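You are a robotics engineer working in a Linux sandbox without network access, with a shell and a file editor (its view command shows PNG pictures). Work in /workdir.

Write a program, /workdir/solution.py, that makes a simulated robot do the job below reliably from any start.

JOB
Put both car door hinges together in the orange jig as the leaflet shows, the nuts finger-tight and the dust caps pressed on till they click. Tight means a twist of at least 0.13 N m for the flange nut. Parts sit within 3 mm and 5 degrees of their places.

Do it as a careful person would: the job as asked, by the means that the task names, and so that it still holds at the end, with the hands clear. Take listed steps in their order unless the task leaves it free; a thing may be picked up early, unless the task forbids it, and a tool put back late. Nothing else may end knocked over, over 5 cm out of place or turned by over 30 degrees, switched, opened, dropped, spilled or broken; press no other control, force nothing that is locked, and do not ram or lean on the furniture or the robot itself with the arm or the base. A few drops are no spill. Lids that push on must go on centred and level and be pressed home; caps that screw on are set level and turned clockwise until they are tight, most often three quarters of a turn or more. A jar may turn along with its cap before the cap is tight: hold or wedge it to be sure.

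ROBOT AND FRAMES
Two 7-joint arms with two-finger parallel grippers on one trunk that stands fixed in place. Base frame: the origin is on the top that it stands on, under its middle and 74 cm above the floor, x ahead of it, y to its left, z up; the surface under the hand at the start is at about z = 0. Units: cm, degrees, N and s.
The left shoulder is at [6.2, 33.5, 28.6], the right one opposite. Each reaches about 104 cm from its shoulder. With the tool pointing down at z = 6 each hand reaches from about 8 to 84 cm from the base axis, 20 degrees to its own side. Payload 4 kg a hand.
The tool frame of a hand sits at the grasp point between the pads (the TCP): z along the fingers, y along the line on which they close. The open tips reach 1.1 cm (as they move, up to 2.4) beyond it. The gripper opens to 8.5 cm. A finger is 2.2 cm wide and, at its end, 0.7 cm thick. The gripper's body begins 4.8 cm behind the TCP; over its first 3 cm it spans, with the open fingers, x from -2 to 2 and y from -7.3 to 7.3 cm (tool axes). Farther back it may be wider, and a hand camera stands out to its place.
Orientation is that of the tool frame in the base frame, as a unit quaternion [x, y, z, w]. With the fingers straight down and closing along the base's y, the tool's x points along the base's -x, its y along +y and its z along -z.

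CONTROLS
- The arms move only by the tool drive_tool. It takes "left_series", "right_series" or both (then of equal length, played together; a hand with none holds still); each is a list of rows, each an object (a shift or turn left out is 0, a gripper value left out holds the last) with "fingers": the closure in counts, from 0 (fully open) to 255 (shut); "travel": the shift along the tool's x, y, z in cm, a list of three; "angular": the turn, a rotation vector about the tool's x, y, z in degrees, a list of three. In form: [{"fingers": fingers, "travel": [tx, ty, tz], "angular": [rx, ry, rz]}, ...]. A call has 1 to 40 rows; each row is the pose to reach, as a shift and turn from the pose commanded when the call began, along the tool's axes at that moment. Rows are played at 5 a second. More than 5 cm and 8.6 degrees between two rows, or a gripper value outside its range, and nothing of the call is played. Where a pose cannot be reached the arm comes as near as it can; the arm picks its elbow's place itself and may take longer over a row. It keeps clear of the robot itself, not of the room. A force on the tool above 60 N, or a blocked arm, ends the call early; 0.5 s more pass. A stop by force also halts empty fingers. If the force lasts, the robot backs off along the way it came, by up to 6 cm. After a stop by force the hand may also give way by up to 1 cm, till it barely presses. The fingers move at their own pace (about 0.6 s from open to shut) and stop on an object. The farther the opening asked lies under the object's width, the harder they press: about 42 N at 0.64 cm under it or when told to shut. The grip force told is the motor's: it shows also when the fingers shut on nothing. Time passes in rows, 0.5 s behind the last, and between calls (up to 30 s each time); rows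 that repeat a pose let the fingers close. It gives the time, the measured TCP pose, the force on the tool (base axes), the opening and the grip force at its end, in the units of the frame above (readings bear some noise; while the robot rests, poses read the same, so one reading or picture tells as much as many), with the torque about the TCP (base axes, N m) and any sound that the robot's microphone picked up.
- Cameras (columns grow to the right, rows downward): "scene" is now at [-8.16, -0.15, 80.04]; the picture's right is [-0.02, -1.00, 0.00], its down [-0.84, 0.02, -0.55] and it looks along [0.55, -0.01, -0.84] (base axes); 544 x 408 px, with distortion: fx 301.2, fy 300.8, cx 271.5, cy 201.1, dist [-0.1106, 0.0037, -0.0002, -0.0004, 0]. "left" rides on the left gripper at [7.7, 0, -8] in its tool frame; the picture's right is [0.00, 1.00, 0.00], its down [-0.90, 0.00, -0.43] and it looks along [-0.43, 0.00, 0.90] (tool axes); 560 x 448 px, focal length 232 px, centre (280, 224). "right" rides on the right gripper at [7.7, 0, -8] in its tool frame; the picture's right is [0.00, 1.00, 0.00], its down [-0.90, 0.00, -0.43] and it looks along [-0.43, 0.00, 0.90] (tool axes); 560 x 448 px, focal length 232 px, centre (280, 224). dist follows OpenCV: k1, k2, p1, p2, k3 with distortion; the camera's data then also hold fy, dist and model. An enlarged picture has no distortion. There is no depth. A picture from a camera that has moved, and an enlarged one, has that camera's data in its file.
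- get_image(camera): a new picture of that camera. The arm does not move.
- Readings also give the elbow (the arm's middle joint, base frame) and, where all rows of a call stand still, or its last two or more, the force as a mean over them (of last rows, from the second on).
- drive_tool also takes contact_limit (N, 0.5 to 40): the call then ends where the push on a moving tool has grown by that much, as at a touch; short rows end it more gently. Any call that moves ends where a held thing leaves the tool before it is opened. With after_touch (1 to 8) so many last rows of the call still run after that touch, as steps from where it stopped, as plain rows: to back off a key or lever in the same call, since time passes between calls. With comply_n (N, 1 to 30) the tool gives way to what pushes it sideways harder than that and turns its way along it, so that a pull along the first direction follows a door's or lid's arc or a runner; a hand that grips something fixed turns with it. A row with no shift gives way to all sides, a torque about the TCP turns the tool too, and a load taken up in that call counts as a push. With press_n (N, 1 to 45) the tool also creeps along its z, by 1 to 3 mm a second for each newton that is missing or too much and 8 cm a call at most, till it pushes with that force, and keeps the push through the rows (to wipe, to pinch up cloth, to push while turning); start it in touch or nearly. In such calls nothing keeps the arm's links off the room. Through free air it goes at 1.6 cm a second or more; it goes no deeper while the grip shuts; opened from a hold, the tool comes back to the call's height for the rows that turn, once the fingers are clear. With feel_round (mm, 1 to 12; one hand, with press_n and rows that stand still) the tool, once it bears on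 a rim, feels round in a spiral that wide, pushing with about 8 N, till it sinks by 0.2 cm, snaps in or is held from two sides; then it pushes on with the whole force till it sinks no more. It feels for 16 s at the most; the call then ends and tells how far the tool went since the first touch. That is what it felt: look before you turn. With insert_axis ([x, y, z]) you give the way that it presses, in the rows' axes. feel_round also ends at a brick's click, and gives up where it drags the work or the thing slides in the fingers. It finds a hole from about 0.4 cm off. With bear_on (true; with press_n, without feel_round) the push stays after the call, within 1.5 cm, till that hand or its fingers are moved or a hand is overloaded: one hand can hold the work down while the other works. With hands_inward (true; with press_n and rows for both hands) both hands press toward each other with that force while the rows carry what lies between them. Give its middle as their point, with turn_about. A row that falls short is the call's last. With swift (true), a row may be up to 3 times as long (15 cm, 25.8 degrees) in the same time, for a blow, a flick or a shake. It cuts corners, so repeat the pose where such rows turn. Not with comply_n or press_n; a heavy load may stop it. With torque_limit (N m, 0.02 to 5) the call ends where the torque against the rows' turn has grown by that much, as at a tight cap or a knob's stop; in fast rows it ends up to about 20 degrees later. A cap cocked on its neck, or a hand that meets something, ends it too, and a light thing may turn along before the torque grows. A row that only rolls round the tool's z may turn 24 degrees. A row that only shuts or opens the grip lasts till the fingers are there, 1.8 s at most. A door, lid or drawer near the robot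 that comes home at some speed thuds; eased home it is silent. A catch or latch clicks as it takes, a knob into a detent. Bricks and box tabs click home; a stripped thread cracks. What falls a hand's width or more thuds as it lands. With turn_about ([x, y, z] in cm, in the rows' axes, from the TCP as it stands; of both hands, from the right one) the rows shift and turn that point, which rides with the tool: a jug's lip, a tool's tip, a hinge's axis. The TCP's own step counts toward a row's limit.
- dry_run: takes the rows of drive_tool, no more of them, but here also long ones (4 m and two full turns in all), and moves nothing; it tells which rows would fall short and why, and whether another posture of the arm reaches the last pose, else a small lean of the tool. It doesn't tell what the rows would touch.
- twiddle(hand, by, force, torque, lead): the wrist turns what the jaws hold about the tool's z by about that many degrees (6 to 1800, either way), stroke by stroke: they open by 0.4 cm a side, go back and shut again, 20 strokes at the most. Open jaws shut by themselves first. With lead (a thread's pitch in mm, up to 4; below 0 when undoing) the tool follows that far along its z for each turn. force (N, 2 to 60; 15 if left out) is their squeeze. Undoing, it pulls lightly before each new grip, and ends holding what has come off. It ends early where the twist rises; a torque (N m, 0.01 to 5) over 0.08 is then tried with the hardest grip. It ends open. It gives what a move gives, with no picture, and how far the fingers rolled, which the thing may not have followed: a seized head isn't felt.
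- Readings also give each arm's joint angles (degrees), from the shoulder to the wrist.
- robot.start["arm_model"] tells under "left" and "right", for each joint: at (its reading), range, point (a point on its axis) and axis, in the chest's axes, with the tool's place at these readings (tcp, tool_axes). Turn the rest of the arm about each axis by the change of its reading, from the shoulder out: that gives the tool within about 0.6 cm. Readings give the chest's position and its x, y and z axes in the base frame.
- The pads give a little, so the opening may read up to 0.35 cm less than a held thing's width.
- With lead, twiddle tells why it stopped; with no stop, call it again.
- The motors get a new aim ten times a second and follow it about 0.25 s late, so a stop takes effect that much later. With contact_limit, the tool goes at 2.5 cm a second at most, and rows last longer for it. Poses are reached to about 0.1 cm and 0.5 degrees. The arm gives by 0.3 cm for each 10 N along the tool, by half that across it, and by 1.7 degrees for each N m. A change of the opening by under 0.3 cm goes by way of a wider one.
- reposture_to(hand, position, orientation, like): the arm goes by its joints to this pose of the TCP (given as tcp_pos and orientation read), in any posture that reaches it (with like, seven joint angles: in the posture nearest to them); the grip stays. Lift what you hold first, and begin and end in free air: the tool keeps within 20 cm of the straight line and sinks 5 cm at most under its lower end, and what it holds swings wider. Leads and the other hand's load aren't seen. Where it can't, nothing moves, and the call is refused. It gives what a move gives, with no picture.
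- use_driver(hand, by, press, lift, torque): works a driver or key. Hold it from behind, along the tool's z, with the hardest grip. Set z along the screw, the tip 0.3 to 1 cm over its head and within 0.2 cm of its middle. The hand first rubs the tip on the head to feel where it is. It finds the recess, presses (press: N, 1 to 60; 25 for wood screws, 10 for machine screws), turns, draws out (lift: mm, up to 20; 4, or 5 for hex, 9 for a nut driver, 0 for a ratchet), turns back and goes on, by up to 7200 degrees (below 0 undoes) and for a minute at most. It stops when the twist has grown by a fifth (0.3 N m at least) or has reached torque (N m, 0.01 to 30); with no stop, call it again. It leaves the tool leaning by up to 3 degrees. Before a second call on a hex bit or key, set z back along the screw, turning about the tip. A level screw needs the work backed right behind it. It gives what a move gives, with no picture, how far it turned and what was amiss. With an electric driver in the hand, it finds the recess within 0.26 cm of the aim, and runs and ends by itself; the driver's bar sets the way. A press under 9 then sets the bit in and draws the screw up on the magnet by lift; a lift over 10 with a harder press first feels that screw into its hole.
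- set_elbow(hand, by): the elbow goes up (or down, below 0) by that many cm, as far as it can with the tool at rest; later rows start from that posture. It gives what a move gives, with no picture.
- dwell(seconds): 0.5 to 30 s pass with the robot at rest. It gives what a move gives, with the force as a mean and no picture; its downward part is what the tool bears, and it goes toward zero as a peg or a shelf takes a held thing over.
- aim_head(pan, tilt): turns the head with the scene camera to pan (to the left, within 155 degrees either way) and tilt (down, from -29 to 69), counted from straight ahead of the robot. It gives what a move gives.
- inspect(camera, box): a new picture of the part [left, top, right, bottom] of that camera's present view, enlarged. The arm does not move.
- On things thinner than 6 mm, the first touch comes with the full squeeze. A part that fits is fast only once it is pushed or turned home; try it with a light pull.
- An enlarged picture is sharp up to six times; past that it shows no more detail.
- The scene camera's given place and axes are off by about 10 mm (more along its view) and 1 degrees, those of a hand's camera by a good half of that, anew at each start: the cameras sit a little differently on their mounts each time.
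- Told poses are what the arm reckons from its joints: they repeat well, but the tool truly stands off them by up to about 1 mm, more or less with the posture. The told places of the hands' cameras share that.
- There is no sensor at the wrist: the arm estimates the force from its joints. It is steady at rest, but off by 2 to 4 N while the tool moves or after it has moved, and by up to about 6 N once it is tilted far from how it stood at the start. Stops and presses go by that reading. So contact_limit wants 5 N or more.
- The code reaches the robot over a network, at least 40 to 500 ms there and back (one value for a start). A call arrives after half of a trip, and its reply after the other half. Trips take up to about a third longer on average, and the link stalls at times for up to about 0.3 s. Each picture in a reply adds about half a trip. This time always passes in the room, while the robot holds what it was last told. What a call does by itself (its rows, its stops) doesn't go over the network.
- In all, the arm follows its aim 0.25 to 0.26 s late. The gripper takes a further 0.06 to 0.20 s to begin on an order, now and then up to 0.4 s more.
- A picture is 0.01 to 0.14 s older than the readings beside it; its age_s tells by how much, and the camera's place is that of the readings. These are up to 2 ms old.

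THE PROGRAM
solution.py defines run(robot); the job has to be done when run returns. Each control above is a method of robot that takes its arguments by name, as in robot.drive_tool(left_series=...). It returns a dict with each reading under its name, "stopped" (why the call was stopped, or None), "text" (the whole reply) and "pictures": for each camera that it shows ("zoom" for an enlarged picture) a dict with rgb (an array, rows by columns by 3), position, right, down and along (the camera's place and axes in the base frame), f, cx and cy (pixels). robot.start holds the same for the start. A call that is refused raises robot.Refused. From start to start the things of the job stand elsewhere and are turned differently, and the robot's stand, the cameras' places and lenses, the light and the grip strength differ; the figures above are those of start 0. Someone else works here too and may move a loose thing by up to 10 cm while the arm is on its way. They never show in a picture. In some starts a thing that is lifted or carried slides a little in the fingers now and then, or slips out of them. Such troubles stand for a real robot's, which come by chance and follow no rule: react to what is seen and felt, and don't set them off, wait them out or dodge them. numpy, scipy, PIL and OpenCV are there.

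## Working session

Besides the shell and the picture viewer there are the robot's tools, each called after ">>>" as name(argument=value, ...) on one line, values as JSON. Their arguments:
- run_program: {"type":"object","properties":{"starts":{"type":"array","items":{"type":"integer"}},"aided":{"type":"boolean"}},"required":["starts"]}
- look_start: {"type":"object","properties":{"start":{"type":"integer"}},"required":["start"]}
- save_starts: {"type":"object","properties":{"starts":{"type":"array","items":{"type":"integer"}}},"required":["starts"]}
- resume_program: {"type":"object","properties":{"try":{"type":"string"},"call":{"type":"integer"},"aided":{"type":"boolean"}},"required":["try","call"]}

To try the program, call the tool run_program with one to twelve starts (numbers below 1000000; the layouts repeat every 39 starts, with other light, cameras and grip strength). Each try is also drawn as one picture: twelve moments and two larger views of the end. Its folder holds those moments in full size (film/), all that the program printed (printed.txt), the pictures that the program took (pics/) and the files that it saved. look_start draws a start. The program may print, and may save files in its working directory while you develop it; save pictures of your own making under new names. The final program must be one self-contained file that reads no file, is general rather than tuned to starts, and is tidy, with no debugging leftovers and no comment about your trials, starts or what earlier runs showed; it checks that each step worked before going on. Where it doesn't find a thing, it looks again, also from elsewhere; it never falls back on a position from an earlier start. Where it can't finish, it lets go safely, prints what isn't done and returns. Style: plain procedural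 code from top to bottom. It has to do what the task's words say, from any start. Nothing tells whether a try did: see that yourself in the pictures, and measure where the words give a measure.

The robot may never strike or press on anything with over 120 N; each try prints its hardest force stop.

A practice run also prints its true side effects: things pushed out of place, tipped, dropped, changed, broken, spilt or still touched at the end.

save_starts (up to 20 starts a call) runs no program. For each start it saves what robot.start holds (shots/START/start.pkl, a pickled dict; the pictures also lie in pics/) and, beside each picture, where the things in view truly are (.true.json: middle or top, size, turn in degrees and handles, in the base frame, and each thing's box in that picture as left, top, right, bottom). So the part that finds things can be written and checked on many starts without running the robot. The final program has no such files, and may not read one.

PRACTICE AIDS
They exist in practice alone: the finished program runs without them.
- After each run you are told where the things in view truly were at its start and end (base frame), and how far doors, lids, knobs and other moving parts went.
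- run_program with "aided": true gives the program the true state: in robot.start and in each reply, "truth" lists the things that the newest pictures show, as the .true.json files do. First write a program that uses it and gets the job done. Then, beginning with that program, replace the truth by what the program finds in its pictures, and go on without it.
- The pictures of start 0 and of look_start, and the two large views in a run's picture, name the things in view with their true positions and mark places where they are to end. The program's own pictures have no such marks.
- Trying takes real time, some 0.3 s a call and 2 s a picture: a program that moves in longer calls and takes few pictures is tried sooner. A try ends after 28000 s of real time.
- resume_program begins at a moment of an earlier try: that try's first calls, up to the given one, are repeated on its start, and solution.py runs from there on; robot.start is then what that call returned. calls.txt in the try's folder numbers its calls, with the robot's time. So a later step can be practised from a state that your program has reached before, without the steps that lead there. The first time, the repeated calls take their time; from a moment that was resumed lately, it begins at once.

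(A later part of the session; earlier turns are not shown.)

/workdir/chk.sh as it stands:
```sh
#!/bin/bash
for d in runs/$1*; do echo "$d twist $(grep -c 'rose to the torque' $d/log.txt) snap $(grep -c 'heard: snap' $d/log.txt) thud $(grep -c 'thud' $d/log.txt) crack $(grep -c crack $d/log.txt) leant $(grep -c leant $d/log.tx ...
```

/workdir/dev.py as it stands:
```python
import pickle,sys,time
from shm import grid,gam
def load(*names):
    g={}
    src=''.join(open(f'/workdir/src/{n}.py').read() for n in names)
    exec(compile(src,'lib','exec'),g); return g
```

>>> run_program(starts=[332,335,336,344,347,350,334,339,341,329,338,348])

```text
start 332: the program ran to its end; ended at 1093 s after 383 calls; force stops 0; side effects: none; picture: runs/030_start332/film.png
truly, at the start (base frame, cm): body leaf middle [44.3, 6.7, 2.2], turned -81.0 degrees; blue dotted door leaf middle [24.4, 6.9, 2.0], turned -165.0 degrees; flanged bush middle [26.3, 29.9, 2.0], turned 62.0 degrees; flanged bush middle [23.8, 25.1, 2.0], turned 62.0 degrees; body leaf middle [38.3, -17.8, 2.2], turned -101.0 degrees; yellow dotted door leaf middle [44.9, -27.6, 2.0], turned -131.0 degrees; flanged bush middle [23.6, -38.7, 2.0], turned 71.0 degrees; flanged bush middle [21.8, -43.8, 2.0], turned 71.0 degrees; flange nut middle [49.8, 19.8, 0.5], turned 116.0 degrees; dust cap middle [36.5, -2.8, 0.8], turned -109.0 degrees; flange nut middle [18.3, -25.9, 0.5], turned 39.0 degrees; dust cap middle [38.7, -36.6, 0.8], turned -64.0 degrees; leaflet middle [63.4, -9.6, 13.3], turned -94.0 degrees; peg board middle [27.4, 26.3, 1.1], turned -118.0 degrees; peg board middle [25.3, -42.1, 1.1], turned -109.0 degrees
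truly, at the end (base frame, cm): body leaf middle [29.4, -14.9, 4.4], turned -90.0 degrees; blue dotted door leaf middle [27.2, -3.5, 5.6], turned -89.0 degrees; flanged bush middle [28.8, -14.9, 3.7], turned -16.0 degrees; body leaf middle [29.4, -5.0, 4.4], turned -90.0 degrees; yellow dotted door leaf middle [27.3, -16.4, 5.6], turned -90.0 degrees; flanged bush middle [28.8, -14.9, 4.9], turned 89.0 degrees; flange nut middle [28.8, -14.9, 5.9], turned 147.0 degrees; dust cap middle [28.8, -5.0, 6.5], turned -109.0 degrees; dust cap middle [28.8, -14.9, 6.5], turned -8.0 degrees
530 Trying anew: the nut is not where it was.
1087 Both hinges are together.
end 1093.3 real 1635

start 335: the program ran to its end; ended at 870 s after 339 calls; force stops 0; side effects: none; picture: runs/030_start335/film.png
truly, at the start (base frame, cm): body leaf middle [43.8, -14.7, 2.2], turned -30.0 degrees; blue dotted door leaf middle [42.5, 9.5, 2.0], turned 49.0 degrees; flanged bush middle [26.4, 21.1, 2.0], turned 64.0 degrees; flanged bush middle [24.0, 16.3, 2.0], turned 64.0 degrees; body leaf middle [15.6, -21.3, 2.2], turned -17.0 degrees; yellow dotted door leaf middle [13.2, -9.4, 2.0], turned 65.0 degrees; flanged bush middle [39.3, -30.3, 2.0], turned 81.0 degrees; flanged bush middle [38.5, -35.6, 2.0], turned 81.0 degrees; flange nut middle [28.8, 27.4, 0.5], turned 111.0 degrees; dust cap middle [46.3, 28.4, 0.8], turned 17.0 degrees; flange nut middle [14.0, -28.4, 0.5], turned 69.0 degrees; dust cap middle [31.3, -36.3, 0.8], turned -84.0 degrees; leaflet middle [62.0, -10.3, 13.3], turned -91.0 degrees; peg board middle [41.5, -33.3, 1.1], turned -99.0 degrees; peg board middle [27.6, 17.5, 1.1], turned -116.0 degrees
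truly, at the end (base frame, cm): body leaf middle [29.4, 0.0, 4.4], turned -89.0 degrees; blue dotted door leaf middle [27.3, 1.5, 5.6], turned -89.0 degrees; flanged bush middle [28.8, 0.0, 3.7], turned 75.0 degrees; flanged bush middle [28.8, 0.0, 4.9], turned 5.0 degrees; body leaf middle [29.5, -10.0, 4.4], turned -90.0 degrees; yellow dotted door leaf middle [27.3, -11.4, 5.6], turned -89.0 degrees; flanged bush middle [28.8, -10.0, 3.7], turned 133.0 degrees; flanged bush middle [28.8, -10.0, 4.9], turned 164.0 degrees; flange nut middle [28.8, 0.0, 5.9], turned 28.0 degrees; dust cap middle [28.8, 0.0, 6.5], turned -73.0 degrees; dust cap middle [28.8, -10.0, 6.5], turned -129.0 degrees
864 Both hinges are together.
end 869.7 real 1363

start 336: the program ran to its end; ended at 921 s after 348 calls; force stops 0; side effects: none; picture: runs/030_start336/film.png
truly, at the start (base frame, cm): body leaf middle [41.8, -0.7, 2.2], turned -68.0 degrees; blue dotted door leaf middle [41.7, -21.6, 2.0], turned 174.0 degrees; flanged bush middle [35.9, 26.3, 2.0], turned 84.0 degrees; flanged bush middle [35.3, 20.9, 2.0], turned 84.0 degrees; body leaf middle [11.1, -0.8, 2.2], turned -44.0 degrees; yellow dotted door leaf middle [28.2, -23.9, 2.0], turned -156.0 degrees; flanged bush middle [24.7, -32.9, 2.0], turned 87.0 degrees; flanged bush middle [24.3, -38.3, 2.0], turned 87.0 degrees; flange nut middle [13.4, 23.6, 0.5], turned 9.0 degrees; dust cap middle [18.7, 13.8, 0.8], turned -152.0 degrees; flange nut middle [37.6, -41.5, 0.5], turned 23.0 degrees; dust cap middle [39.5, -35.3, 0.8], turned 139.0 degrees; leaflet middle [61.0, 4.9, 13.3], turned -87.0 degrees; peg board middle [38.3, 23.3, 1.1], turned -96.0 degrees; peg board middle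 [27.2, -35.8, 1.1], turned -93.0 degrees
truly, at the end (base frame, cm): body leaf middle [29.4, 0.0, 4.4], turned -90.0 degrees; blue dotted door leaf middle [27.2, 1.5, 5.6], turned -90.0 degrees; flanged bush middle [28.8, 0.0, 3.7], turned 74.0 degrees; flanged bush middle [28.8, 0.0, 4.9], turned 30.0 degrees; body leaf middle [29.4, -10.0, 4.4], turned -90.0 degrees; yellow dotted door leaf middle [27.3, -11.5, 5.6], turned -89.0 degrees; flanged bush middle [28.8, -10.0, 4.9], turned 62.0 degrees; dust cap middle [28.8, 0.0, 6.5], turned -179.0 degrees; dust cap middle [28.8, -10.0, 6.5], turned -162.0 degrees
915 Both hinges are together.
end 920.6 real 1417

start 344: the program ran to its end; ended at 952 s after 382 calls; force stops 0; side effects: none; picture: runs/030_start344/film.png
truly, at the start (base frame, cm): body leaf middle [16.0, -15.5, 2.2], turned 93.0 degrees; blue dotted door leaf middle [41.0, 3.1, 2.0], turned 11.0 degrees; flanged bush middle [17.8, 17.1, 2.0], turned 111.0 degrees; flanged bush middle [19.8, 12.1, 2.0], turned 111.0 degrees; body leaf middle [41.7, -7.7, 2.2], turned -122.0 degrees; yellow dotted door leaf middle [42.0, -28.2, 2.0], turned -145.0 degrees; flanged bush middle [28.3, -38.1, 2.0], turned 75.0 degrees; flanged bush middle [26.9, -43.3, 2.0], turned 75.0 degrees; flange nut middle [25.6, -9.8, 1.5], turned -43.0 degrees; dust cap middle [14.7, 25.0, 0.8], turned -92.0 degrees; dust cap middle [27.5, -29.1, 0.8], turned -131.0 degrees; leaflet middle [61.0, -5.2, 13.3], turned -82.0 degrees; peg board middle [30.2, -41.4, 1.1], turned -105.0 degrees; peg board middle [21.3, 15.6, 1.1], turned -69.0 degrees
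truly, at the end (base frame, cm): body leaf middle [29.5, -15.0, 4.4], turned -90.0 degrees; blue dotted door leaf middle [27.2, -3.5, 5.6], turned -90.0 degrees; flanged bush middle [28.8, -5.0, 4.9], turned 92.0 degrees; body leaf middle [29.4, -5.0, 4.4], turned -90.0 degrees; yellow dotted door leaf middle [27.3, -16.5, 5.6], turned -90.0 degrees; flanged bush middle [28.8, -15.0, 4.9], turned 102.0 degrees; flange nut middle [28.8, -5.0, 5.9], turned -32.0 degrees; dust cap middle [28.8, -15.0, 6.5], turned 165.0 degrees; dust cap middle [28.8, -5.0, 6.5], turned 180.0 degrees
854 Trying anew: the fingers closed to 0.0 cm on the cap.
947 Both hinges are together.
end 952.4 real 1435

start 347: the program ran to its end; ended at 901 s after 369 calls; force stops 0; side effects: none; picture: runs/030_start347/film.png
truly, at the start (base frame, cm): body leaf middle [10.1, 18.0, 2.2], turned 152.0 degrees; blue dotted door leaf middle [41.8, -7.5, 2.0], turned 0.0 degrees; flanged bush middle [20.3, 28.6, 2.0], turned 120.0 degrees; flanged bush middle [23.0, 23.9, 2.0], turned 120.0 degrees; body leaf middle [42.6, -38.4, 2.2], turned -145.0 degrees; yellow dotted door leaf middle [43.3, -19.8, 2.0], turned 176.0 degrees; flanged bush middle [19.9, -23.7, 2.0], turned 54.0 degrees; flanged bush middle [16.7, -28.1, 2.0], turned 54.0 degrees; flange nut middle [44.7, 40.7, 0.5], turned -33.0 degrees; dust cap middle [42.2, 30.8, 0.8], turned -137.0 degrees; flange nut middle [20.5, -32.5, 1.3], turned -103.0 degrees; dust cap middle [23.6, -13.1, 0.8], turned -174.0 degrees; leaflet middle [60.4, 10.1, 13.3], turned -83.0 degrees
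truly, at the end (base frame, cm): body leaf middle [29.5, 10.0, 4.4], turned -90.0 degrees; blue dotted door leaf middle [27.3, 11.5, 5.6], turned -89.0 degrees; flanged bush middle [28.8, 10.0, 4.9], turned 78.0 degrees; body leaf middle [29.4, 0.0, 4.4], turned -90.0 degrees; yellow dotted door leaf middle [27.2, -1.5, 5.6], turned -89.0 degrees; flanged bush middle [28.8, 0.0, 4.9], turned 105.0 degrees; flange nut middle [28.8, 10.0, 5.9], turned -151.0 degrees; dust cap middle [28.8, 0.0, 6.5], turned 133.0 degrees; dust cap middle [28.8, 10.0, 6.5], turned -129.0 degrees
89 Trying anew: the fingers closed to 0.0 cm on the body.
896 Both hinges are together.
end 901.0 real 1366

start 350: the program ran to its end; ended at 1108 s after 392 calls; force stops 0; side effects: none; picture: runs/030_start350/film.png
truly, at the start (base frame, cm): body leaf middle [32.7, 9.5, 2.2], turned 74.0 degrees; blue dotted door leaf middle [9.7, -8.1, 2.0], turned -68.0 degrees; flanged bush middle [21.3, 35.6, 2.0], turned 122.0 degrees; flanged bush middle [24.1, 31.0, 2.0], turned 122.0 degrees; body leaf middle [38.2, -5.4, 2.2], turned 17.0 degrees; yellow dotted door leaf middle [28.4, -17.9, 2.0], turned -91.0 degrees; flanged bush middle [15.6, -27.0, 2.0], turned 88.0 degrees; flanged bush middle [15.5, -32.4, 2.0], turned 88.0 degrees; flange nut middle [28.4, 16.1, 0.5], turned -100.0 degrees; dust cap middle [18.5, -3.6, 1.8], turned 115.0 degrees; flange nut middle [39.0, -16.3, 0.5], turned 120.0 degrees; dust cap middle [27.1, -40.8, 0.8], turned 65.0 degrees; leaflet middle [59.7, -8.9, 13.3], turned -87.0 degrees; peg board middle [25.0, 34.7, 1.1], turned -58.0 degrees; peg board middle [18.2, -29.8, 1.1], turned -92.0 degrees
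truly, at the end (base frame, cm): body leaf middle [24.5, 5.0, 4.4], turned -90.0 degrees; blue dotted door leaf middle [22.2, 6.5, 5.6], turned -89.0 degrees; body leaf middle [24.5, -5.0, 4.4], turned -90.0 degrees; yellow dotted door leaf middle [22.2, -6.4, 5.6], turned -90.0 degrees; flanged bush middle [23.8, -5.0, 4.9], turned 2.0 degrees; dust cap middle [23.8, 5.0, 6.5], turned 131.0 degrees; dust cap middle [23.8, -5.0, 6.5], turned 140.0 degrees
1102 Both hinges are together.
end 1107.7 real 1568

start 334: the program ran to its end; ended at 838 s after 326 calls; force stops 0; side effects: none; picture: runs/030_start334/film.png
truly, at the start (base frame, cm): body leaf middle [46.4, 29.1, 2.2], turned 5.0 degrees; blue dotted door leaf middle [23.9, 15.1, 2.0], turned 88.0 degrees; flanged bush middle [31.9, 30.8, 2.0], turned 81.0 degrees; flanged bush middle [31.1, 25.4, 2.0], turned 81.0 degrees; body leaf middle [20.7, -23.7, 2.2], turned -21.0 degrees; yellow dotted door leaf middle [39.4, -17.1, 2.0], turned 59.0 degrees; flanged bush middle [36.0, -34.5, 2.0], turned 105.0 degrees; flanged bush middle [37.5, -39.7, 2.0], turned 105.0 degrees; flange nut middle [11.5, 26.6, 0.5], turned 172.0 degrees; dust cap middle [41.4, -2.7, 0.8], turned -154.0 degrees; flange nut middle [24.5, -3.1, 1.5], turned 37.0 degrees; dust cap middle [37.0, -9.3, 0.8], turned -68.0 degrees; peg board middle [34.2, 27.7, 1.1], turned -99.0 degrees; leaflet middle [62.3, -8.0, 13.3], turned -95.0 degrees; peg board middle [39.4, -36.4, 1.1], turned -75.0 degrees
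truly, at the end (base frame, cm): body leaf middle [29.5, -10.0, 4.4], turned -90.0 degrees; blue dotted door leaf middle [27.2, 1.5, 5.6], turned -89.0 degrees; flanged bush middle [28.8, 0.0, 3.7], turned 15.0 degrees; flanged bush middle [28.8, 0.0, 4.9], turned 15.0 degrees; body leaf middle [29.5, 0.1, 4.4], turned -90.0 degrees; yellow dotted door leaf middle [27.3, -11.4, 5.6], turned -89.0 degrees; flanged bush middle [28.8, -9.9, 4.9], turned -165.0 degrees; dust cap middle [28.8, -10.0, 6.5], turned 176.0 degrees; flange nut middle [28.8, 0.1, 5.9], turned 29.0 degrees; dust cap middle [28.8, 0.1, 6.5], turned -53.0 degrees
833 Both hinges are together.
end 837.7 real 1338

start 339: the program ran to its end; ended at 3354 s after 1417 calls; force stops 0; side effects: none; picture: runs/030_start339/film.png
truly, at the start (base frame, cm): body leaf middle [38.0, -2.8, 2.2], turned -48.0 degrees; blue dotted door leaf middle [17.2, 36.2, 2.0], turned 99.0 degrees; flanged bush middle [19.0, 25.3, 2.0], turned 80.0 degrees; flanged bush middle [18.0, 20.0, 2.0], turned 80.0 degrees; body leaf middle [15.8, -35.5, 2.2], turned -99.0 degrees; yellow dotted door leaf middle [43.8, -40.4, 2.0], turned -82.0 degrees; flanged bush middle [25.7, -24.6, 2.0], turned 112.0 degrees; flanged bush middle [27.7, -29.6, 2.0], turned 112.0 degrees; flange nut middle [41.6, 31.1, 0.5], turned 62.0 degrees; dust cap middle [43.2, 36.1, 0.8], turned 65.0 degrees; flange nut middle [11.3, -24.9, 0.5], turned -120.0 degrees; dust cap middle [19.2, -5.4, 0.8], turned -95.0 degrees; leaflet middle [56.1, -6.4, 13.3], turned -97.0 degrees; peg board middle [21.2, 22.2, 1.1], turned -100.0 degrees; peg board middle [29.2, -26.1, 1.1], turned -68.0 degrees
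truly, at the end (base frame, cm): body leaf middle [29.4, 5.1, 4.4], turned -90.0 degrees; blue dotted door leaf middle [27.2, 6.5, 5.6], turned -89.0 degrees; flanged bush middle [28.8, 5.1, 3.7], turned -58.0 degrees; flanged bush middle [28.8, 5.1, 4.9], turned 90.0 degrees; body leaf middle [29.4, -5.0, 4.4], turned -90.0 degrees; yellow dotted door leaf middle [27.3, -6.5, 5.6], turned -90.0 degrees; flanged bush middle [28.8, -5.1, 4.9], turned 75.0 degrees; flange nut middle [30.0, 8.1, 4.0], turned 148.0 degrees; dust cap middle [43.2, 36.1, 0.8], turned 65.0 degrees; flange nut middle [28.8, 5.1, 5.9], turned 78.0 degrees; dust cap middle [19.2, -5.4, 0.8], turned -95.0 degrees
148 Trying anew: stopped in row 2 (right hand): the held thing left the tool; the commanded pose is now the measured one.
285 Trying anew: there was no way to grasp the body.
398 Trying anew: there was no way to grasp the body.
518 Trying anew: there was no way to grasp the body.
729 Trying anew: stopped in row 9 (left hand): the held thing left the tool; the commanded pose is now the measured one.
1121 Trying anew: stopped in row 12 (left hand): the held thing left the tool; the commanded pose is now the measured one.
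1902 Trying anew: no nut was found.
1978 Trying anew: the nut is not where it was.
2016 Trying anew: the nut is not where it was.
2063 Trying anew: the nut is not where it was.
2115 Trying anew: the nut is not where it was.
2374 Trying anew: the nut is not where it was.
2489 Trying anew: the nut is not where it was.
2762 Trying anew: the nut is not where it was.
2851 Trying anew: the nut is not where it was.
2956 Trying anew: the nut is not where it was.
3094 Trying anew: the nut is not where it was.
3334 Trying anew: the nut is not where it was.
3334 Stopped: the nut could not be fitted. Not done: right flange nut, left dust cap, right dust cap
end 3354.1 real 4834

start 341: the program ran to its end; ended at 1093 s after 386 calls; force stops 0; side effects: none; picture: runs/030_start341/film.png
truly, at the start (base frame, cm): body leaf middle [18.2, 21.9, 2.2], turned 174.0 degrees; blue dotted door leaf middle [52.2, 18.9, 2.0], turned 42.0 degrees; flanged bush middle [28.7, 26.9, 2.0], turned 95.0 degrees; flanged bush middle [29.2, 21.5, 2.0], turned 95.0 degrees; body leaf middle [19.1, -5.1, 2.2], turned 98.0 degrees; yellow dotted door leaf middle [51.8, -41.7, 2.0], turned 130.0 degrees; flanged bush middle [16.1, -26.6, 2.0], turned 97.0 degrees; flanged bush middle [16.8, -32.0, 2.0], turned 97.0 degrees; flange nut middle [14.4, 35.9, 0.5], turned -179.0 degrees; dust cap middle [27.9, 11.2, 1.8], turned -131.0 degrees; flange nut middle [36.5, -5.2, 0.5], turned -17.0 degrees; dust cap middle [34.6, -45.2, 0.8], turned -78.0 degrees; leaflet middle [51.9, -11.8, 13.3], turned -88.0 degrees; peg board middle [31.6, 24.4, 1.1], turned -85.0 degrees; peg board middle [19.1, -29.0, 1.1], turned -83.0 degrees
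truly, at the end (base frame, cm): body leaf middle [29.4, -5.0, 4.4], turned -90.0 degrees; blue dotted door leaf middle [27.2, 6.5, 5.6], turned -90.0 degrees; flanged bush middle [28.8, 5.0, 3.7], turned 105.0 degrees; flanged bush middle [28.8, 5.0, 4.9], turned 120.0 degrees; body leaf middle [29.4, 5.0, 4.4], turned -90.0 degrees; yellow dotted door leaf middle [27.3, -6.4, 5.6], turned -89.0 degrees; flanged bush middle [28.8, -4.9, 4.9], turned -178.0 degrees; dust cap middle [28.8, 5.0, 6.5], turned -101.0 degrees; flange nut middle [28.8, 5.0, 5.9], turned -3.0 degrees; dust cap middle [28.8, -5.0, 6.5], turned 57.0 degrees
1088 Both hinges are together.
end 1092.9 real 1652

start 329: the program ran to its end; ended at 1314 s after 511 calls; force stops 0; side effects: none; picture: runs/030_start329/film.png
truly, at the start (base frame, cm): body leaf middle [19.4, 20.9, 2.2], turned -69.0 degrees; blue dotted door leaf middle [42.5, 21.0, 2.0], turned -23.0 degrees; flanged bush middle [26.6, 25.0, 2.0], turned 93.0 degrees; flanged bush middle [26.9, 19.6, 2.0], turned 93.0 degrees; body leaf middle [40.2, -36.9, 2.2], turned 2.0 degrees; yellow dotted door leaf middle [42.9, -0.7, 2.0], turned 57.0 degrees; flanged bush middle [20.8, -26.7, 2.0], turned 112.0 degrees; flanged bush middle [22.8, -31.7, 2.0], turned 112.0 degrees; flange nut middle [25.0, 37.6, 0.5], turned 139.0 degrees; dust cap middle [37.1, 8.1, 0.8], turned 68.0 degrees; flange nut middle [42.6, -14.7, 0.5], turned -136.0 degrees; dust cap middle [23.5, -6.0, 1.8], turned -178.0 degrees; leaflet middle [61.1, 1.8, 13.3], turned -94.0 degrees; peg board middle [29.5, 22.4, 1.1], turned -87.0 degrees; peg board middle [24.3, -28.2, 1.1], turned -68.0 degrees
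truly, at the end (base frame, cm): body leaf middle [29.4, 5.0, 4.4], turned -90.0 degrees; blue dotted door leaf middle [27.2, 6.4, 5.6], turned -89.0 degrees; flanged bush middle [28.8, 5.0, 3.7], turned -70.0 degrees; flanged bush middle [28.8, 5.0, 4.9], turned 96.0 degrees; body leaf middle [29.4, -5.0, 4.4], turned -90.0 degrees; yellow dotted door leaf middle [27.2, -6.5, 5.6], turned -90.0 degrees; flanged bush middle [28.8, -5.0, 4.9], turned -20.0 degrees; flange nut middle [28.8, -5.0, 5.9], turned 147.0 degrees; dust cap middle [28.8, 5.0, 6.5], turned 82.0 degrees; flange nut middle [28.8, 5.0, 5.9], turned -93.0 degrees; dust cap middle [28.8, -5.0, 6.5], turned -64.0 degrees
115 Trying anew: stopped in row 11 (right hand): the held thing left the tool; the commanded pose is now the measured one.
198 Trying anew: stopped in row 9 (right hand): the held thing left the tool; the commanded pose is now the measured one.
448 Trying anew: stopped in row 10 (right hand): the held thing left the tool; the commanded pose is now the measured one.
504 Trying anew: stopped in row 1 (right hand): the held thing left the tool; the commanded pose is now the measured one.
594 Trying anew: the fingers closed to 0.0 cm on the bush.
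1308 Both hinges are together.
end 1314.1 real 1970

start 338: the program ran to its end; ended at 1502 s after 551 calls; force stops 0; side effects: none; picture: runs/030_start338/film.png
truly, at the start (base frame, cm): body leaf middle [35.9, 7.3, 2.2], turned 42.0 degrees; blue dotted door leaf middle [23.9, 31.7, 2.0], turned -176.0 degrees; flanged bush middle [27.2, 20.8, 2.0], turned 87.0 degrees; flanged bush middle [26.9, 15.4, 2.0], turned 87.0 degrees; body leaf middle [10.3, -18.0, 2.2], turned -98.0 degrees; yellow dotted door leaf middle [26.7, -28.7, 2.0], turned 158.0 degrees; flanged bush middle [19.9, -42.0, 2.0], turned 61.0 degrees; flange nut middle [17.8, 11.0, 0.5], turned 150.0 degrees; dust cap middle [33.6, 18.4, 1.6], turned 93.0 degrees; flange nut middle [31.4, -1.6, 0.5], turned -144.0 degrees; dust cap middle [17.4, -20.5, 1.3], turned -8.0 degrees; leaflet middle [52.9, -21.3, 13.3], turned -81.0 degrees; peg board middle [29.7, 17.9, 1.1], turned -93.0 degrees
truly, at the end (base frame, cm): body leaf middle [24.4, -4.9, 4.4], turned -90.0 degrees; blue dotted door leaf middle [22.2, -3.5, 5.6], turned -89.0 degrees; flanged bush middle [23.8, -4.9, 3.7], turned 21.0 degrees; flanged bush middle [23.8, -15.0, 3.7], turned -131.0 degrees; body leaf middle [24.4, -14.9, 4.4], turned -90.0 degrees; yellow dotted door leaf middle [22.2, -16.4, 5.6], turned -90.0 degrees; flanged bush middle [23.8, -15.0, 4.9], turned 74.0 degrees; dust cap middle [23.8, -4.9, 6.5], turned 93.0 degrees; flange nut middle [23.8, -4.9, 5.9], turned 178.0 degrees; dust cap middle [23.8, -14.9, 6.5], turned 141.0 degrees
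158 Trying anew: there was no way to grasp the cap.
341 Trying anew: stopped in row 7 (left hand): the held thing left the tool; the commanded pose is now the measured one.
574 Trying anew: there was no way to grasp the bush.
715 Trying anew: the fingers closed to 0.0 cm on the blue.
1496 Both hinges are together.
end 1501.7 real 2258

start 348: the program ran to its end; ended at 1071 s after 434 calls; force stops 0; side effects: none; picture: runs/030_start348/film.png
truly, at the start (base frame, cm): body leaf middle [38.0, 12.1, 2.2], turned 178.0 degrees; blue dotted door leaf middle [12.3, 4.2, 2.0], turned 76.0 degrees; flanged bush middle [23.9, 41.5, 2.0], turned 52.0 degrees; flanged bush middle [20.6, 37.3, 2.0], turned 52.0 degrees; body leaf middle [11.8, -16.9, 2.2], turned 24.0 degrees; yellow dotted door leaf middle [9.7, 14.2, 2.0], turned -16.0 degrees; flanged bush middle [23.8, -12.8, 2.0], turned 71.0 degrees; flanged bush middle [22.0, -17.9, 2.0], turned 71.0 degrees; flange nut middle [21.0, 19.5, 0.5], turned -147.0 degrees; dust cap middle [33.2, 0.9, 0.8], turned 102.0 degrees; flange nut middle [41.7, -24.2, 0.5], turned -1.0 degrees; dust cap middle [30.4, -30.2, 0.8], turned -100.0 degrees; leaflet middle [56.5, 1.9, 13.3], turned -98.0 degrees; peg board middle [25.5, -16.2, 1.1], turned -109.0 degrees; peg board middle [24.4, 37.8, 1.1], turned -128.0 degrees
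truly, at the end (base frame, cm): body leaf middle [24.5, 10.0, 4.4], turned -90.0 degrees; blue dotted door leaf middle [22.2, 11.5, 5.6], turned -89.0 degrees; flanged bush middle [23.8, 10.0, 4.9], turned 75.0 degrees; body leaf middle [24.5, 0.0, 4.4], turned -89.0 degrees; yellow dotted door leaf middle [22.2, -1.5, 5.6], turned -91.0 degrees; flanged bush middle [23.8, -0.1, 4.9], turned 75.0 degrees; dust cap middle [23.8, 10.0, 6.5], turned 87.0 degrees; flange nut middle [23.8, 10.0, 5.9], turned -16.0 degrees; dust cap middle [23.8, 0.0, 6.5], turned -85.0 degrees
221 Trying anew: stopped in row 8 (left hand): the held thing left the tool; the commanded pose is now the measured one.
751 Trying anew: stopped in row 11 (left hand): the held thing left the tool; the commanded pose is now the measured one.
1066 Both hinges are together.
end 1071.4 real 1673
```

```bash
cd /workdir; ./chk.sh 030; grep -n "INSTALL\|>>\|studied\|plan shove" runs/030_start339/log.txt | cut -c1-200 | sed -n '1,200p' | awk '$2>1000' | head -60; awk '$2>=1108 && $2<=1135' runs/030_start339/log.txt | cut -c1-200; cat t_view.py
```

```text
runs/030_start329 twist 2 snap 2 thud 0 crack 0 leant 0 fitted 10 study 5 meet 0
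runs/030_start332 twist 2 snap 2 thud 0 crack 0 leant 0 fitted 11 study 3 meet 0
runs/030_start334 twist 2 snap 2 thud 0 crack 0 leant 0 fitted 11 study 0 meet 0
runs/030_start335 twist 2 snap 2 thud 0 crack 0 leant 0 fitted 10 study 0 meet 0
runs/030_start336 twist 2 snap 2 thud 0 crack 0 leant 0 fitted 10 study 0 meet 0
runs/030_start338 twist 2 snap 2 thud 1 crack 0 leant 0 fitted 10 study 4 meet 0
runs/030_start339 twist 1 snap 0 thud 0 crack 0 leant 0 fitted 11 study 30 meet 0
runs/030_start341 twist 2 snap 2 thud 0 crack 0 leant 0 fitted 10 study 1 meet 0
runs/030_start344 twist 2 snap 2 thud 0 crack 0 leant 0 fitted 10 study 0 meet 0
runs/030_start347 twist 2 snap 2 thud 0 crack 0 leant 0 fitted 10 study 0 meet 0
runs/030_start348 twist 2 snap 2 thud 0 crack 0 leant 0 fitted 11 study 1 meet 0
runs/030_start350 twist 2 snap 2 thud 0 crack 0 leant 0 fitted 11 study 0 meet 0
560:1548 1062.9 INSTALL bush 1 call 456
588:1596 1101.4 INSTALL nut -1 call 478
602:1622 1121.2 >> Trying anew: stopped in row 12 (left hand): the held thing left the tool; the commanded pose is now the measured one.
786:2443 1671.4 INSTALL nut 1 call 666
830:2573 1763.6   studied nut [24.4, -22.2, 0.0] [25.68, -24.61, 1.77] l180 s 0.37 e -0.10 truth []
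862:2682 1847.0   studied nut [28.4, 7.1, 0.0] none truth []
869:2725 1875.4   studied nut [28.4, -6.9, 0.0] [25.87, -2.33, 2.61] l69 s 0.41 e -0.05 truth []
876:2760 1902.3   studied nut [28.4, 0.1, 0.0] [25.67, -2.02, 1.77] l115 s 0.41 e -0.05 truth []
877:2760 1902.3 >> Trying anew: no nut was found.
912:2867 1978.5   studied nut [25.9, -24.7, 1.3] [25.91, -24.69, 1.99] l0 s 0.33 e -0.13 truth []
913:2867 1978.5 >> Trying anew: the nut is not where it was.
929:2928 2016.0   studied nut [19.3, -5.7, 0.5] [23.41, -9.26, 1.56] l118 s 0.26 e -0.40 truth []
930:2928 2016.0 >> Trying anew: the nut is not where it was.
952:3002 2062.9   studied nut [26.5, -1.7, 2.7] [25.69, -2.33, 2.42] l89 s 0.42 e -0.02 truth []
953:3002 2062.9 >> Trying anew: the nut is not where it was.
976:3077 2115.4   studied nut [19.2, -5.3, 0.5] none truth []
977:3077 2115.4 >> Trying anew: the nut is not where it was.
1047:3282 2277.6   studied nut [28.4, 7.1, 0.0] [30.05, 8.14, 4.07] l180 s 0.72 e 0.29 truth []
1059:3347 2317.5   studied nut [30.0, 8.1, 4.1] [30.06, 8.15, 4.04] l180 s 0.71 e 0.30 truth []
1071:3392 2345.4   studied nut [30.1, 8.1, 4.0] [30.04, 8.14, 4.03] l180 s 0.72 e 0.32 truth []
1083:3441 2374.1   studied nut [30.0, 8.1, 4.0] none truth []
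1084:3441 2374.1 >> Trying anew: the nut is not where it was.
1138:3599 2489.3   studied nut [19.3, -5.1, 0.5] none truth []
1139:3599 2489.3 >> Trying anew: the nut is not where it was.
1206:3793 2646.8   studied nut [28.4, 7.1, 0.0] [30.08, 8.1, 4.01] l180 s 0.75 e 0.32 truth []
1218:3859 2689.7   studied nut [30.1, 8.1, 4.0] [30.04, 8.14, 4.03] l180 s 0.69 e 0.28 truth []
1230:3921 2722.9   studied nut [30.0, 8.1, 4.0] [30.01, 8.11, 4.03] l180 s 0.68 e 0.25 truth []
1242:3987 2761.7   studied nut [30.0, 8.1, 4.0] none truth []
1243:3987 2761.7 >> Trying anew: the nut is not where it was.
1278:4104 2850.6   studied nut [19.1, -5.4, 0.5] none truth []
1279:4104 2850.6 >> Trying anew: the nut is not where it was.
1326:4248 2955.5   studied nut [19.3, 25.5, 1.3] [19.09, 24.98, 1.88] l0 s 0.32 e -0.11 truth []
1327:4248 2955.5 >> Trying anew: the nut is not where it was.
1385:4436 3093.6   studied nut [19.4, -5.1, 0.5] none truth []
1386:4436 3093.6 >> Trying anew: the nut is not where it was.
1452:4642 3242.8   studied nut [28.4, 7.1, 0.0] [30.05, 8.15, 4.07] l180 s 0.73 e 0.31 truth []
1464:4694 3270.8   studied nut [30.0, 8.2, 4.1] [30.04, 8.15, 4.03] l180 s 0.72 e 0.31 truth []
1476:4753 3303.0   studied nut [30.0, 8.1, 4.0] [30.04, 8.12, 4.02] l180 s 0.68 e 0.27 truth []
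1488:4814 3334.3   studied nut [30.0, 8.1, 4.0] none truth []
1489:4814 3334.3 >> Trying anew: the nut is not where it was.
1490:4814 3334.3 >> Stopped: the nut could not be fitted. Not done: right flange nut, left dust cap, right dust cap
1609 1111.4 drive l 5  [41.74, 31.14, 7.37] F [-0.0, 0.0, 2.0] g 2.62 J [-15, 31, -23, 121, 22, 32, 64]  
1614 1115.2 drive l 15 {'contact_limit': 8} [41.72, 31.13, 2.9] F [-1.0, 0.0, 1.0] g 2.62 J [-10, 37, -18, 123, 26, 24, 60]  
1614 1115.2   lower -> -0.01 [0.01, -0.01]
1616 1116.5 drive l 1  [41.73, 31.14, 2.93] F [-2.0, 0.0, 2.0] g 1.68 J [-10, 37, -18, 123, 26, 24, 60]  
1617 1117.7 drive l 2  [41.72, 31.06, 6.95] F [1.0, 0.0, 1.0] g 1.68 J [-14, 31, -23, 121, 23, 31, 63]  
1622 1121.2 drive l 13  [28.78, 4.99, 11.82] F [1.0, 1.0, 1.0] g 0.0 J [22, 29, -39, 117, 27, 43, 57] STOP stopped in row 12 (left hand): the held thing left the tool 
1622 1121.2 >> Trying anew: stopped in row 12 (left hand): the held thing left the tool; the commanded pose is now the measured one.
1624 1122.6 drive l 3  [28.78, 5.02, 13.04] F [-0.0, 0.0, 0.0] g 0.0 J [21, 28, -40, 116, 25, 45, 59]  
1625 1123.8 drive l 1  [28.77, 5.02, 13.03] F [-1.0, -0.0, 0.0] g 2.59 J [21, 28, -40, 116, 25, 45, 59]  
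1627 1125.8 drive l 4  [28.85, 5.02, 16.38] F [-0.0, 0.0, 1.0] g 8.5 J [18, 24, -43, 113, 21, 51, 62]  
1628 1125.8 VIEW 116 call 494 confirm left 14
1629 1125.8   pin [0.1, 0.15] 0.7
1629 1125.8   fitted nut None
1633 1130.4 drive l 9  [35.0, 9.68, 35.17] F [0.0, -0.0, 1.0] g 8.5 J [-9, 16, -47, 87, -3, 84, 83]  
1635 1130.4 VIEW 117 call 497 search left 60
1636 1130.4   scan: nut0.58 board0.77 cap0.83 board0.72 cap0.56 odd [[-2.0, -47.0, 0.0], [-3.0, -42.0, 0.0], [11.0, -46.0, 0.0], [5.0, -26.0, 0.0], [28.0, -31.0, -0.0]]
import pickle,glob,numpy as np,sys,cv2,time
from dev import *
g=load('a_base','b_forms','c_vision','d_find','e_arm','f_setup','g_scan','h_plan','i_do'); globals().update(g)
KIND={'body leaf':'body','blue dotted door leaf':'blue','yellow dotted door leaf':'yellow','flanged bush':'bush','flange nut':'nut','dust cap':'cap','peg board':'board'}
def get(run,n):
    d=pickle.load(open(glob.glob(f'runs/{run}*/v{n:03d}.pkl')[-1],'rb'))
    th=[dict(t) for t in d['things']]
    cell=dict(things=th,jig=[t for t in th if t['kind']=='jig'][0],tone=d['tone'],table=d['table'],told=d['told'],held=d['held'],hands=d['hands'],lost={},unexplained=[],failed=[],working=d['view']['hand'])
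    w=d['view']; P=w['pose']
    view=view_of(dict(rgb=w['rgb'],position=P[:3,3],right=P[:3,0],down=P[:3,1],along=P[:3,2],f=w['f'],cx=w['centre'][0]+.5,cy=w['centre'][1]+.5))
    view|=dict(hand=w['hand'],covers=robot_covers(cell))
    return cell,view,d
def over(view,items,im=None):
    im=gam(view['rgb']).copy() if im is None else im
    for form,pose,col,*oth in items:
        pts,_=outline(view,form,pose,oth[0] if oth else ())
        for u,v in project(view,carry(pose,pts)): cv2.circle(im,(int(round(u)),int(round(v))),0,col,1)
    return im
if __name__=='__main__':
    ims=[];lab=[]
    for a in sys.argv[2:]:
        run,n=a.split(':'); cell,view,d=get(run,int(n)); items=[]
        if 'o' in sys.argv[1]:
            if cell['held']: items.append((FORMS[cell['held']['part']['kind']],tool(cell,view['hand'])@cell['held']['hold'],(0,255,0)))
            items+=[(FORMS[t['kind']],t['pose'],(255,0,255),screens(without(cell['things'],t),t['pose'][:3,3])) for t in cell['things'] if t['kind'] in STOCK]
        ims.append(over(view,items)); lab.append(a+' '+d['caller'])
    grid(ims,lab,'/tmp/m.png',2 if len(ims)<5 else 3,1)
```

```bash
cd /workdir; grep -n "VIEW\|studied" runs/030_start339/log.txt | awk '$2>=2240 && $2<=2380 || $3>=2240 && $3<=2380' | cut -c1-120 | head -30
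```

```text
1031:3225 2244.1 VIEW 238 call 929 search left 60
1034:3232 2249.3 VIEW 239 call 932 search left 60
1039:3249 2264.3 VIEW 240 call 938 search right 60
1042:3257 2270.4 VIEW 241 call 941 study right 24
1044:3262 2273.8 VIEW 242 call 944 study right 24
1046:3267 2277.6 VIEW 243 call 947 study right 24
1047:3282 2277.6   studied nut [28.4, 7.1, 0.0] [30.05, 8.14, 4.07] l180 s 0.72 e 0.29 truth []
1049:3320 2306.0 VIEW 244 call 950 look_again right 60
1051:3324 2306.0 VIEW 245 call 951 look_again right 18
1054:3328 2310.3 VIEW 246 call 954 study right 24
1056:3333 2313.6 VIEW 247 call 957 study right 24
1058:3338 2317.5 VIEW 248 call 960 study right 24
1059:3347 2317.5   studied nut [30.0, 8.1, 4.1] [30.06, 8.15, 4.04] l180 s 0.71 e 0.30 truth []
1061:3365 2333.5 VIEW 249 call 963 look_again right 60
1063:3369 2333.5 VIEW 250 call 964 look_again right 18
1066:3373 2337.9 VIEW 251 call 967 study right 24
1068:3377 2341.3 VIEW 252 call 970 study right 24
1070:3383 2345.4 VIEW 253 call 973 study right 24
1071:3392 2345.4   studied nut [30.1, 8.1, 4.0] [30.04, 8.14, 4.03] l180 s 0.72 e 0.32 truth []
1073:3411 2362.1 VIEW 254 call 976 look_again right 60
1075:3414 2362.1 VIEW 255 call 977 look_again right 18
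1078:3418 2366.5 VIEW 256 call 980 study right 24
1080:3422 2369.9 VIEW 257 call 983 study right 24
1082:3428 2374.1 VIEW 258 call 986 study right 24
1083:3441 2374.1   studied nut [30.0, 8.1, 4.0] none truth []
```

```bash
cd /workdir; export OMP_NUM_THREADS=1 OPENBLAS_NUM_THREADS=1; python3 t_view.py n 030_start339:241 030_start339:242 030_start339:243 030_start339:245; sed -n 1047,1062p runs/030_start339/log.txt | cut -c1-200
```

```text
3282 2277.6   studied nut [28.4, 7.1, 0.0] [30.05, 8.14, 4.07] l180 s 0.72 e 0.29 truth []
3319 2306.0 drive r 8  [30.09, 1.74, 14.31] F [-1.0, 1.0, 1.0] g 8.5 J [30, 23, -23, 117, -1, 30, 40]  
3320 2306.0 VIEW 244 call 950 look_again right 60
3321 2306.0   scan: board0.56 cap0.82 board0.65 cap0.58 nut0.72 odd [[33.0, -24.0, -0.0]]
3324 2306.0 VIEW 245 call 951 look_again right 18
3324 2306.0   scan: board0.56 cap0.82 board0.65 cap0.58 nut0.72 odd [[33.0, -24.0, -0.0]]
3327 2310.3 drive r 4  [30.09, 1.67, 14.31] F [-1.0, 0.0, 1.0] g 8.5 J [30, 23, -23, 117, -1, 30, 40]  
3328 2310.3 VIEW 246 call 954 study right 24
3331 2313.6 drive r 8  [29.99, 8.66, 15.87] F [-1.0, -1.0, 2.0] g 8.5 J [58, 41, -11, 77, 14, 77, 18]  
3333 2313.6 VIEW 247 call 957 study right 24
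3336 2317.5 drive r 11  [36.78, 5.03, 13.75] F [-3.0, -0.0, 1.0] g 8.5 J [29, 52, -21, 68, -4, 83, 46]  
3338 2317.5 VIEW 248 call 960 study right 24
3347 2317.5   studied nut [30.0, 8.1, 4.1] [30.06, 8.15, 4.04] l180 s 0.71 e 0.30 truth []
3364 2333.5 drive r 8  [30.03, 1.76, 14.29] F [-0.0, 0.0, 1.0] g 8.5 J [31, 23, -22, 117, -1, 30, 40]  
3365 2333.5 VIEW 249 call 963 look_again right 60
3367 2333.5   scan: board0.56 cap0.82 board0.65 cap0.58 nut0.71 odd [[33.0, -24.0, -0.0], [32.0, -24.0, -0.0]]
```

View /tmp/m.png

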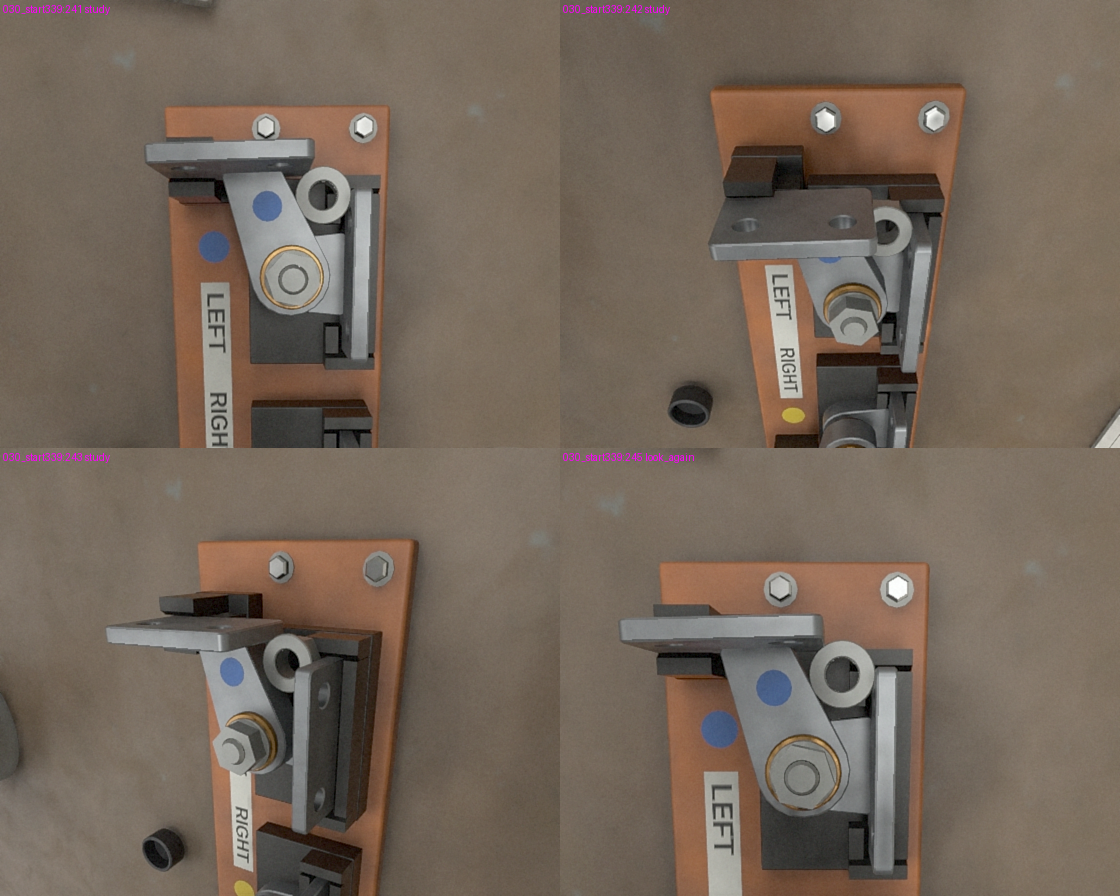

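```bash
cd /workdir; cat mkexp.py src/x_exp.py; cat dev.py | head -30; ls runs/030_start339/cell*; sed -n 486,497p runs/030_start339/calls.txt | cut -c1-160
```

```text
# mkexp.py state.pkl body.py : dev build whose run() starts from a saved cell and then runs body (has cell, robot)
import sys,pickle,base64,zlib,subprocess
st=pickle.load(open(sys.argv[1],'rb'))
for t in st['things']:
    t.pop('built',None); t.pop('columns',None)
st.pop('told')
blob=base64.b85encode(zlib.compress(pickle.dumps(st))).decode()
body=''.join('    '+l for l in open(sys.argv[2]))
open('/workdir/src/x_exp.py','w').write(f'''

import pickle, base64, zlib
def run(robot):
    cell = dict(clicked=False) | pickle.loads(zlib.decompress(base64.b85decode({blob!r}))) | dict(robot=robot, told=robot.start)
    cell['aim'] = {{hand: tool(cell, hand)[:3, 3] for hand in HANDS}}
{body}
''')
subprocess.run(['/workdir/mk.sh','x_exp','x_dev'])


def run(robot):
    cell = new_cell(robot)
    for view in set_up(cell):
        scan(cell, view)
    search(cell, STOCK, cell['jig']['pose'][:3, 3], 45)
    part = min((b for b in loose(cell, 'bush') if lean(b['pose']) > 90), key=lambda b: norm(b['pose'][:3, 3] - cell['jig']['pose'][:3, 3]))
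    for want in (0, 180, 0, 180):
        goal = seat(cell, 1, STEPS[1 if want == 0 else 3][2])
        for k in range(3):
            try:
                job = pick_up(cell, part, goal)
                print('picked', job['shut'], 'release lean', round(lean(job['place'] @ job['hold'])))
                set_down(cell, job['place'])
                part = cell['things'][-1]
                point = middle('bush', part['pose'])
                part, _ = look_again(cell, aim_at(cell, point, 20, [job['hand']]), part)
                print('want', want, 'got', round(lean(part['pose'])), 'moved', round(norm(middle('bush', part['pose']) - point), 1),
                      [(t['centre'], t['tilt']) for t in _S.get('truth', []) if 'bush' in t['name'] and norm(t['centre'] - point) < 5])
                if abs(lean(part['pose']) - want) < 5:
                    break
            except RuntimeError as mishap:
                print('mishap', mishap)
                recover(cell)
                if missing(cell, 'bush'):
                    search(cell, ['bush'], cell['lost']['bush'], 12)
                part = min(loose(cell, 'bush'), key=lambda b: norm(b['pose'][:3, 3] - part['pose'][:3, 3]) + 20 * (b['pose'][2, 3] > 1.3))
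        else:
            break
    park(cell, cell['working'])
import pickle,sys,time
from shm import grid,gam
def load(*names):
    g={}
    src=''.join(open(f'/workdir/src/{n}.py').read() for n in names)
    exec(compile(src,'lib','exec'),g); return g
runs/030_start339/cell0038.pkl
runs/030_start339/cell0058.pkl
runs/030_start339/cell0246.pkl
runs/030_start339/cell0283.pkl
runs/030_start339/cell0349.pkl
runs/030_start339/cell0398.pkl
runs/030_start339/cell0422.pkl
runs/030_start339/cell0456.pkl
runs/030_start339/cell0478.pkl
runs/030_start339/cell0666.pkl
486 1116.5 s drive_tool
487 1117.7 s drive_tool
488 1118.0 s dry_run
489 1121.2 s drive_tool
490 1122.6 s drive_tool
491 1123.8 s drive_tool
492 1124.1 s dry_run
493 1125.8 s drive_tool
494 1126.3 s inspect
495 1127.7 s dry_run
496 1130.4 s drive_tool
497 1130.7 s inspect
```

```bash
cd /workdir; cat t_st2.py; grep -B6 "studied nut \[28.4, 7.1, 0.0\] none\|studied nut \[30.0, 8.1, 4.0\] none" runs/030_start339/log.txt | grep "VIEW" | cut -c1-80 | awk 'NR%3==0'; cat src/c_vision.py | sed -n '/^def hunt_in_space/,$p'
```

```text
from t_st import *
want=sys.argv[1:]
for c in cases():
    if f'{c[0][-3:]}:{c[1][0]}' not in want: continue
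    cell,views,kind,spot,tr=setup(c); t0=time.time()
    r=tumbled(cell,views,kind,spot)
    if 'pose' in r:
        err=min([norm(middle(kind,r['pose'])-t[0]) for t in tr],default=99)
        print(c[0],c[1][0],kind,f"err {err:.1f} l{lean(r['pose']):.0f} s {r['share']:.2f} e {r['evidence']:.2f} sunk {sunk(cell,kind,r['pose']):.2f} {time.time()-t0:.0f}s",flush=True)
    else: print(c[0],c[1][0],'none')
2668 1847.0 VIEW 183 call 751 study right 24
3428 2374.1 VIEW 258 call 986 study right 24
3969 2761.7 VIEW 311 call 1156 study right 24
4799 3334.3 VIEW 391 call 1415 study right 24
def hunt_in_space(views, form, poses, centre, offsets, fineness):
    """Like hunt, in several views at once: the shape, posed round the centre, is tried at each offset above the table."""
    scales = [shrinkage(view, shift(*centre), fineness) for view in views]
    steps = [np.round((project(view, centre + offsets) - project(view, centre)) * scale).astype(int) for view, scale in zip(views, scales)]
    far = int(np.abs(steps).max())
    places = [(step + far) @ (1, 2 * far + 1) for step in steps]
    results = []
    for pose, *slid in zip(poses, *(slidings(view, form, poses, scale, far) for view, scale in zip(views, scales))):
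        scores = sum(scores.ravel()[place] for (_, scores), place in zip(slid, places))
        scores[carry(pose, form['hull'])[:, 2].min() + offsets[:, 2] < -0.15 - fineness] = 0
        results.append((scores.max(), shift(*offsets[scores.argmax()]) @ pose))
    return sorted(results, key=lambda result: -result[0])
```

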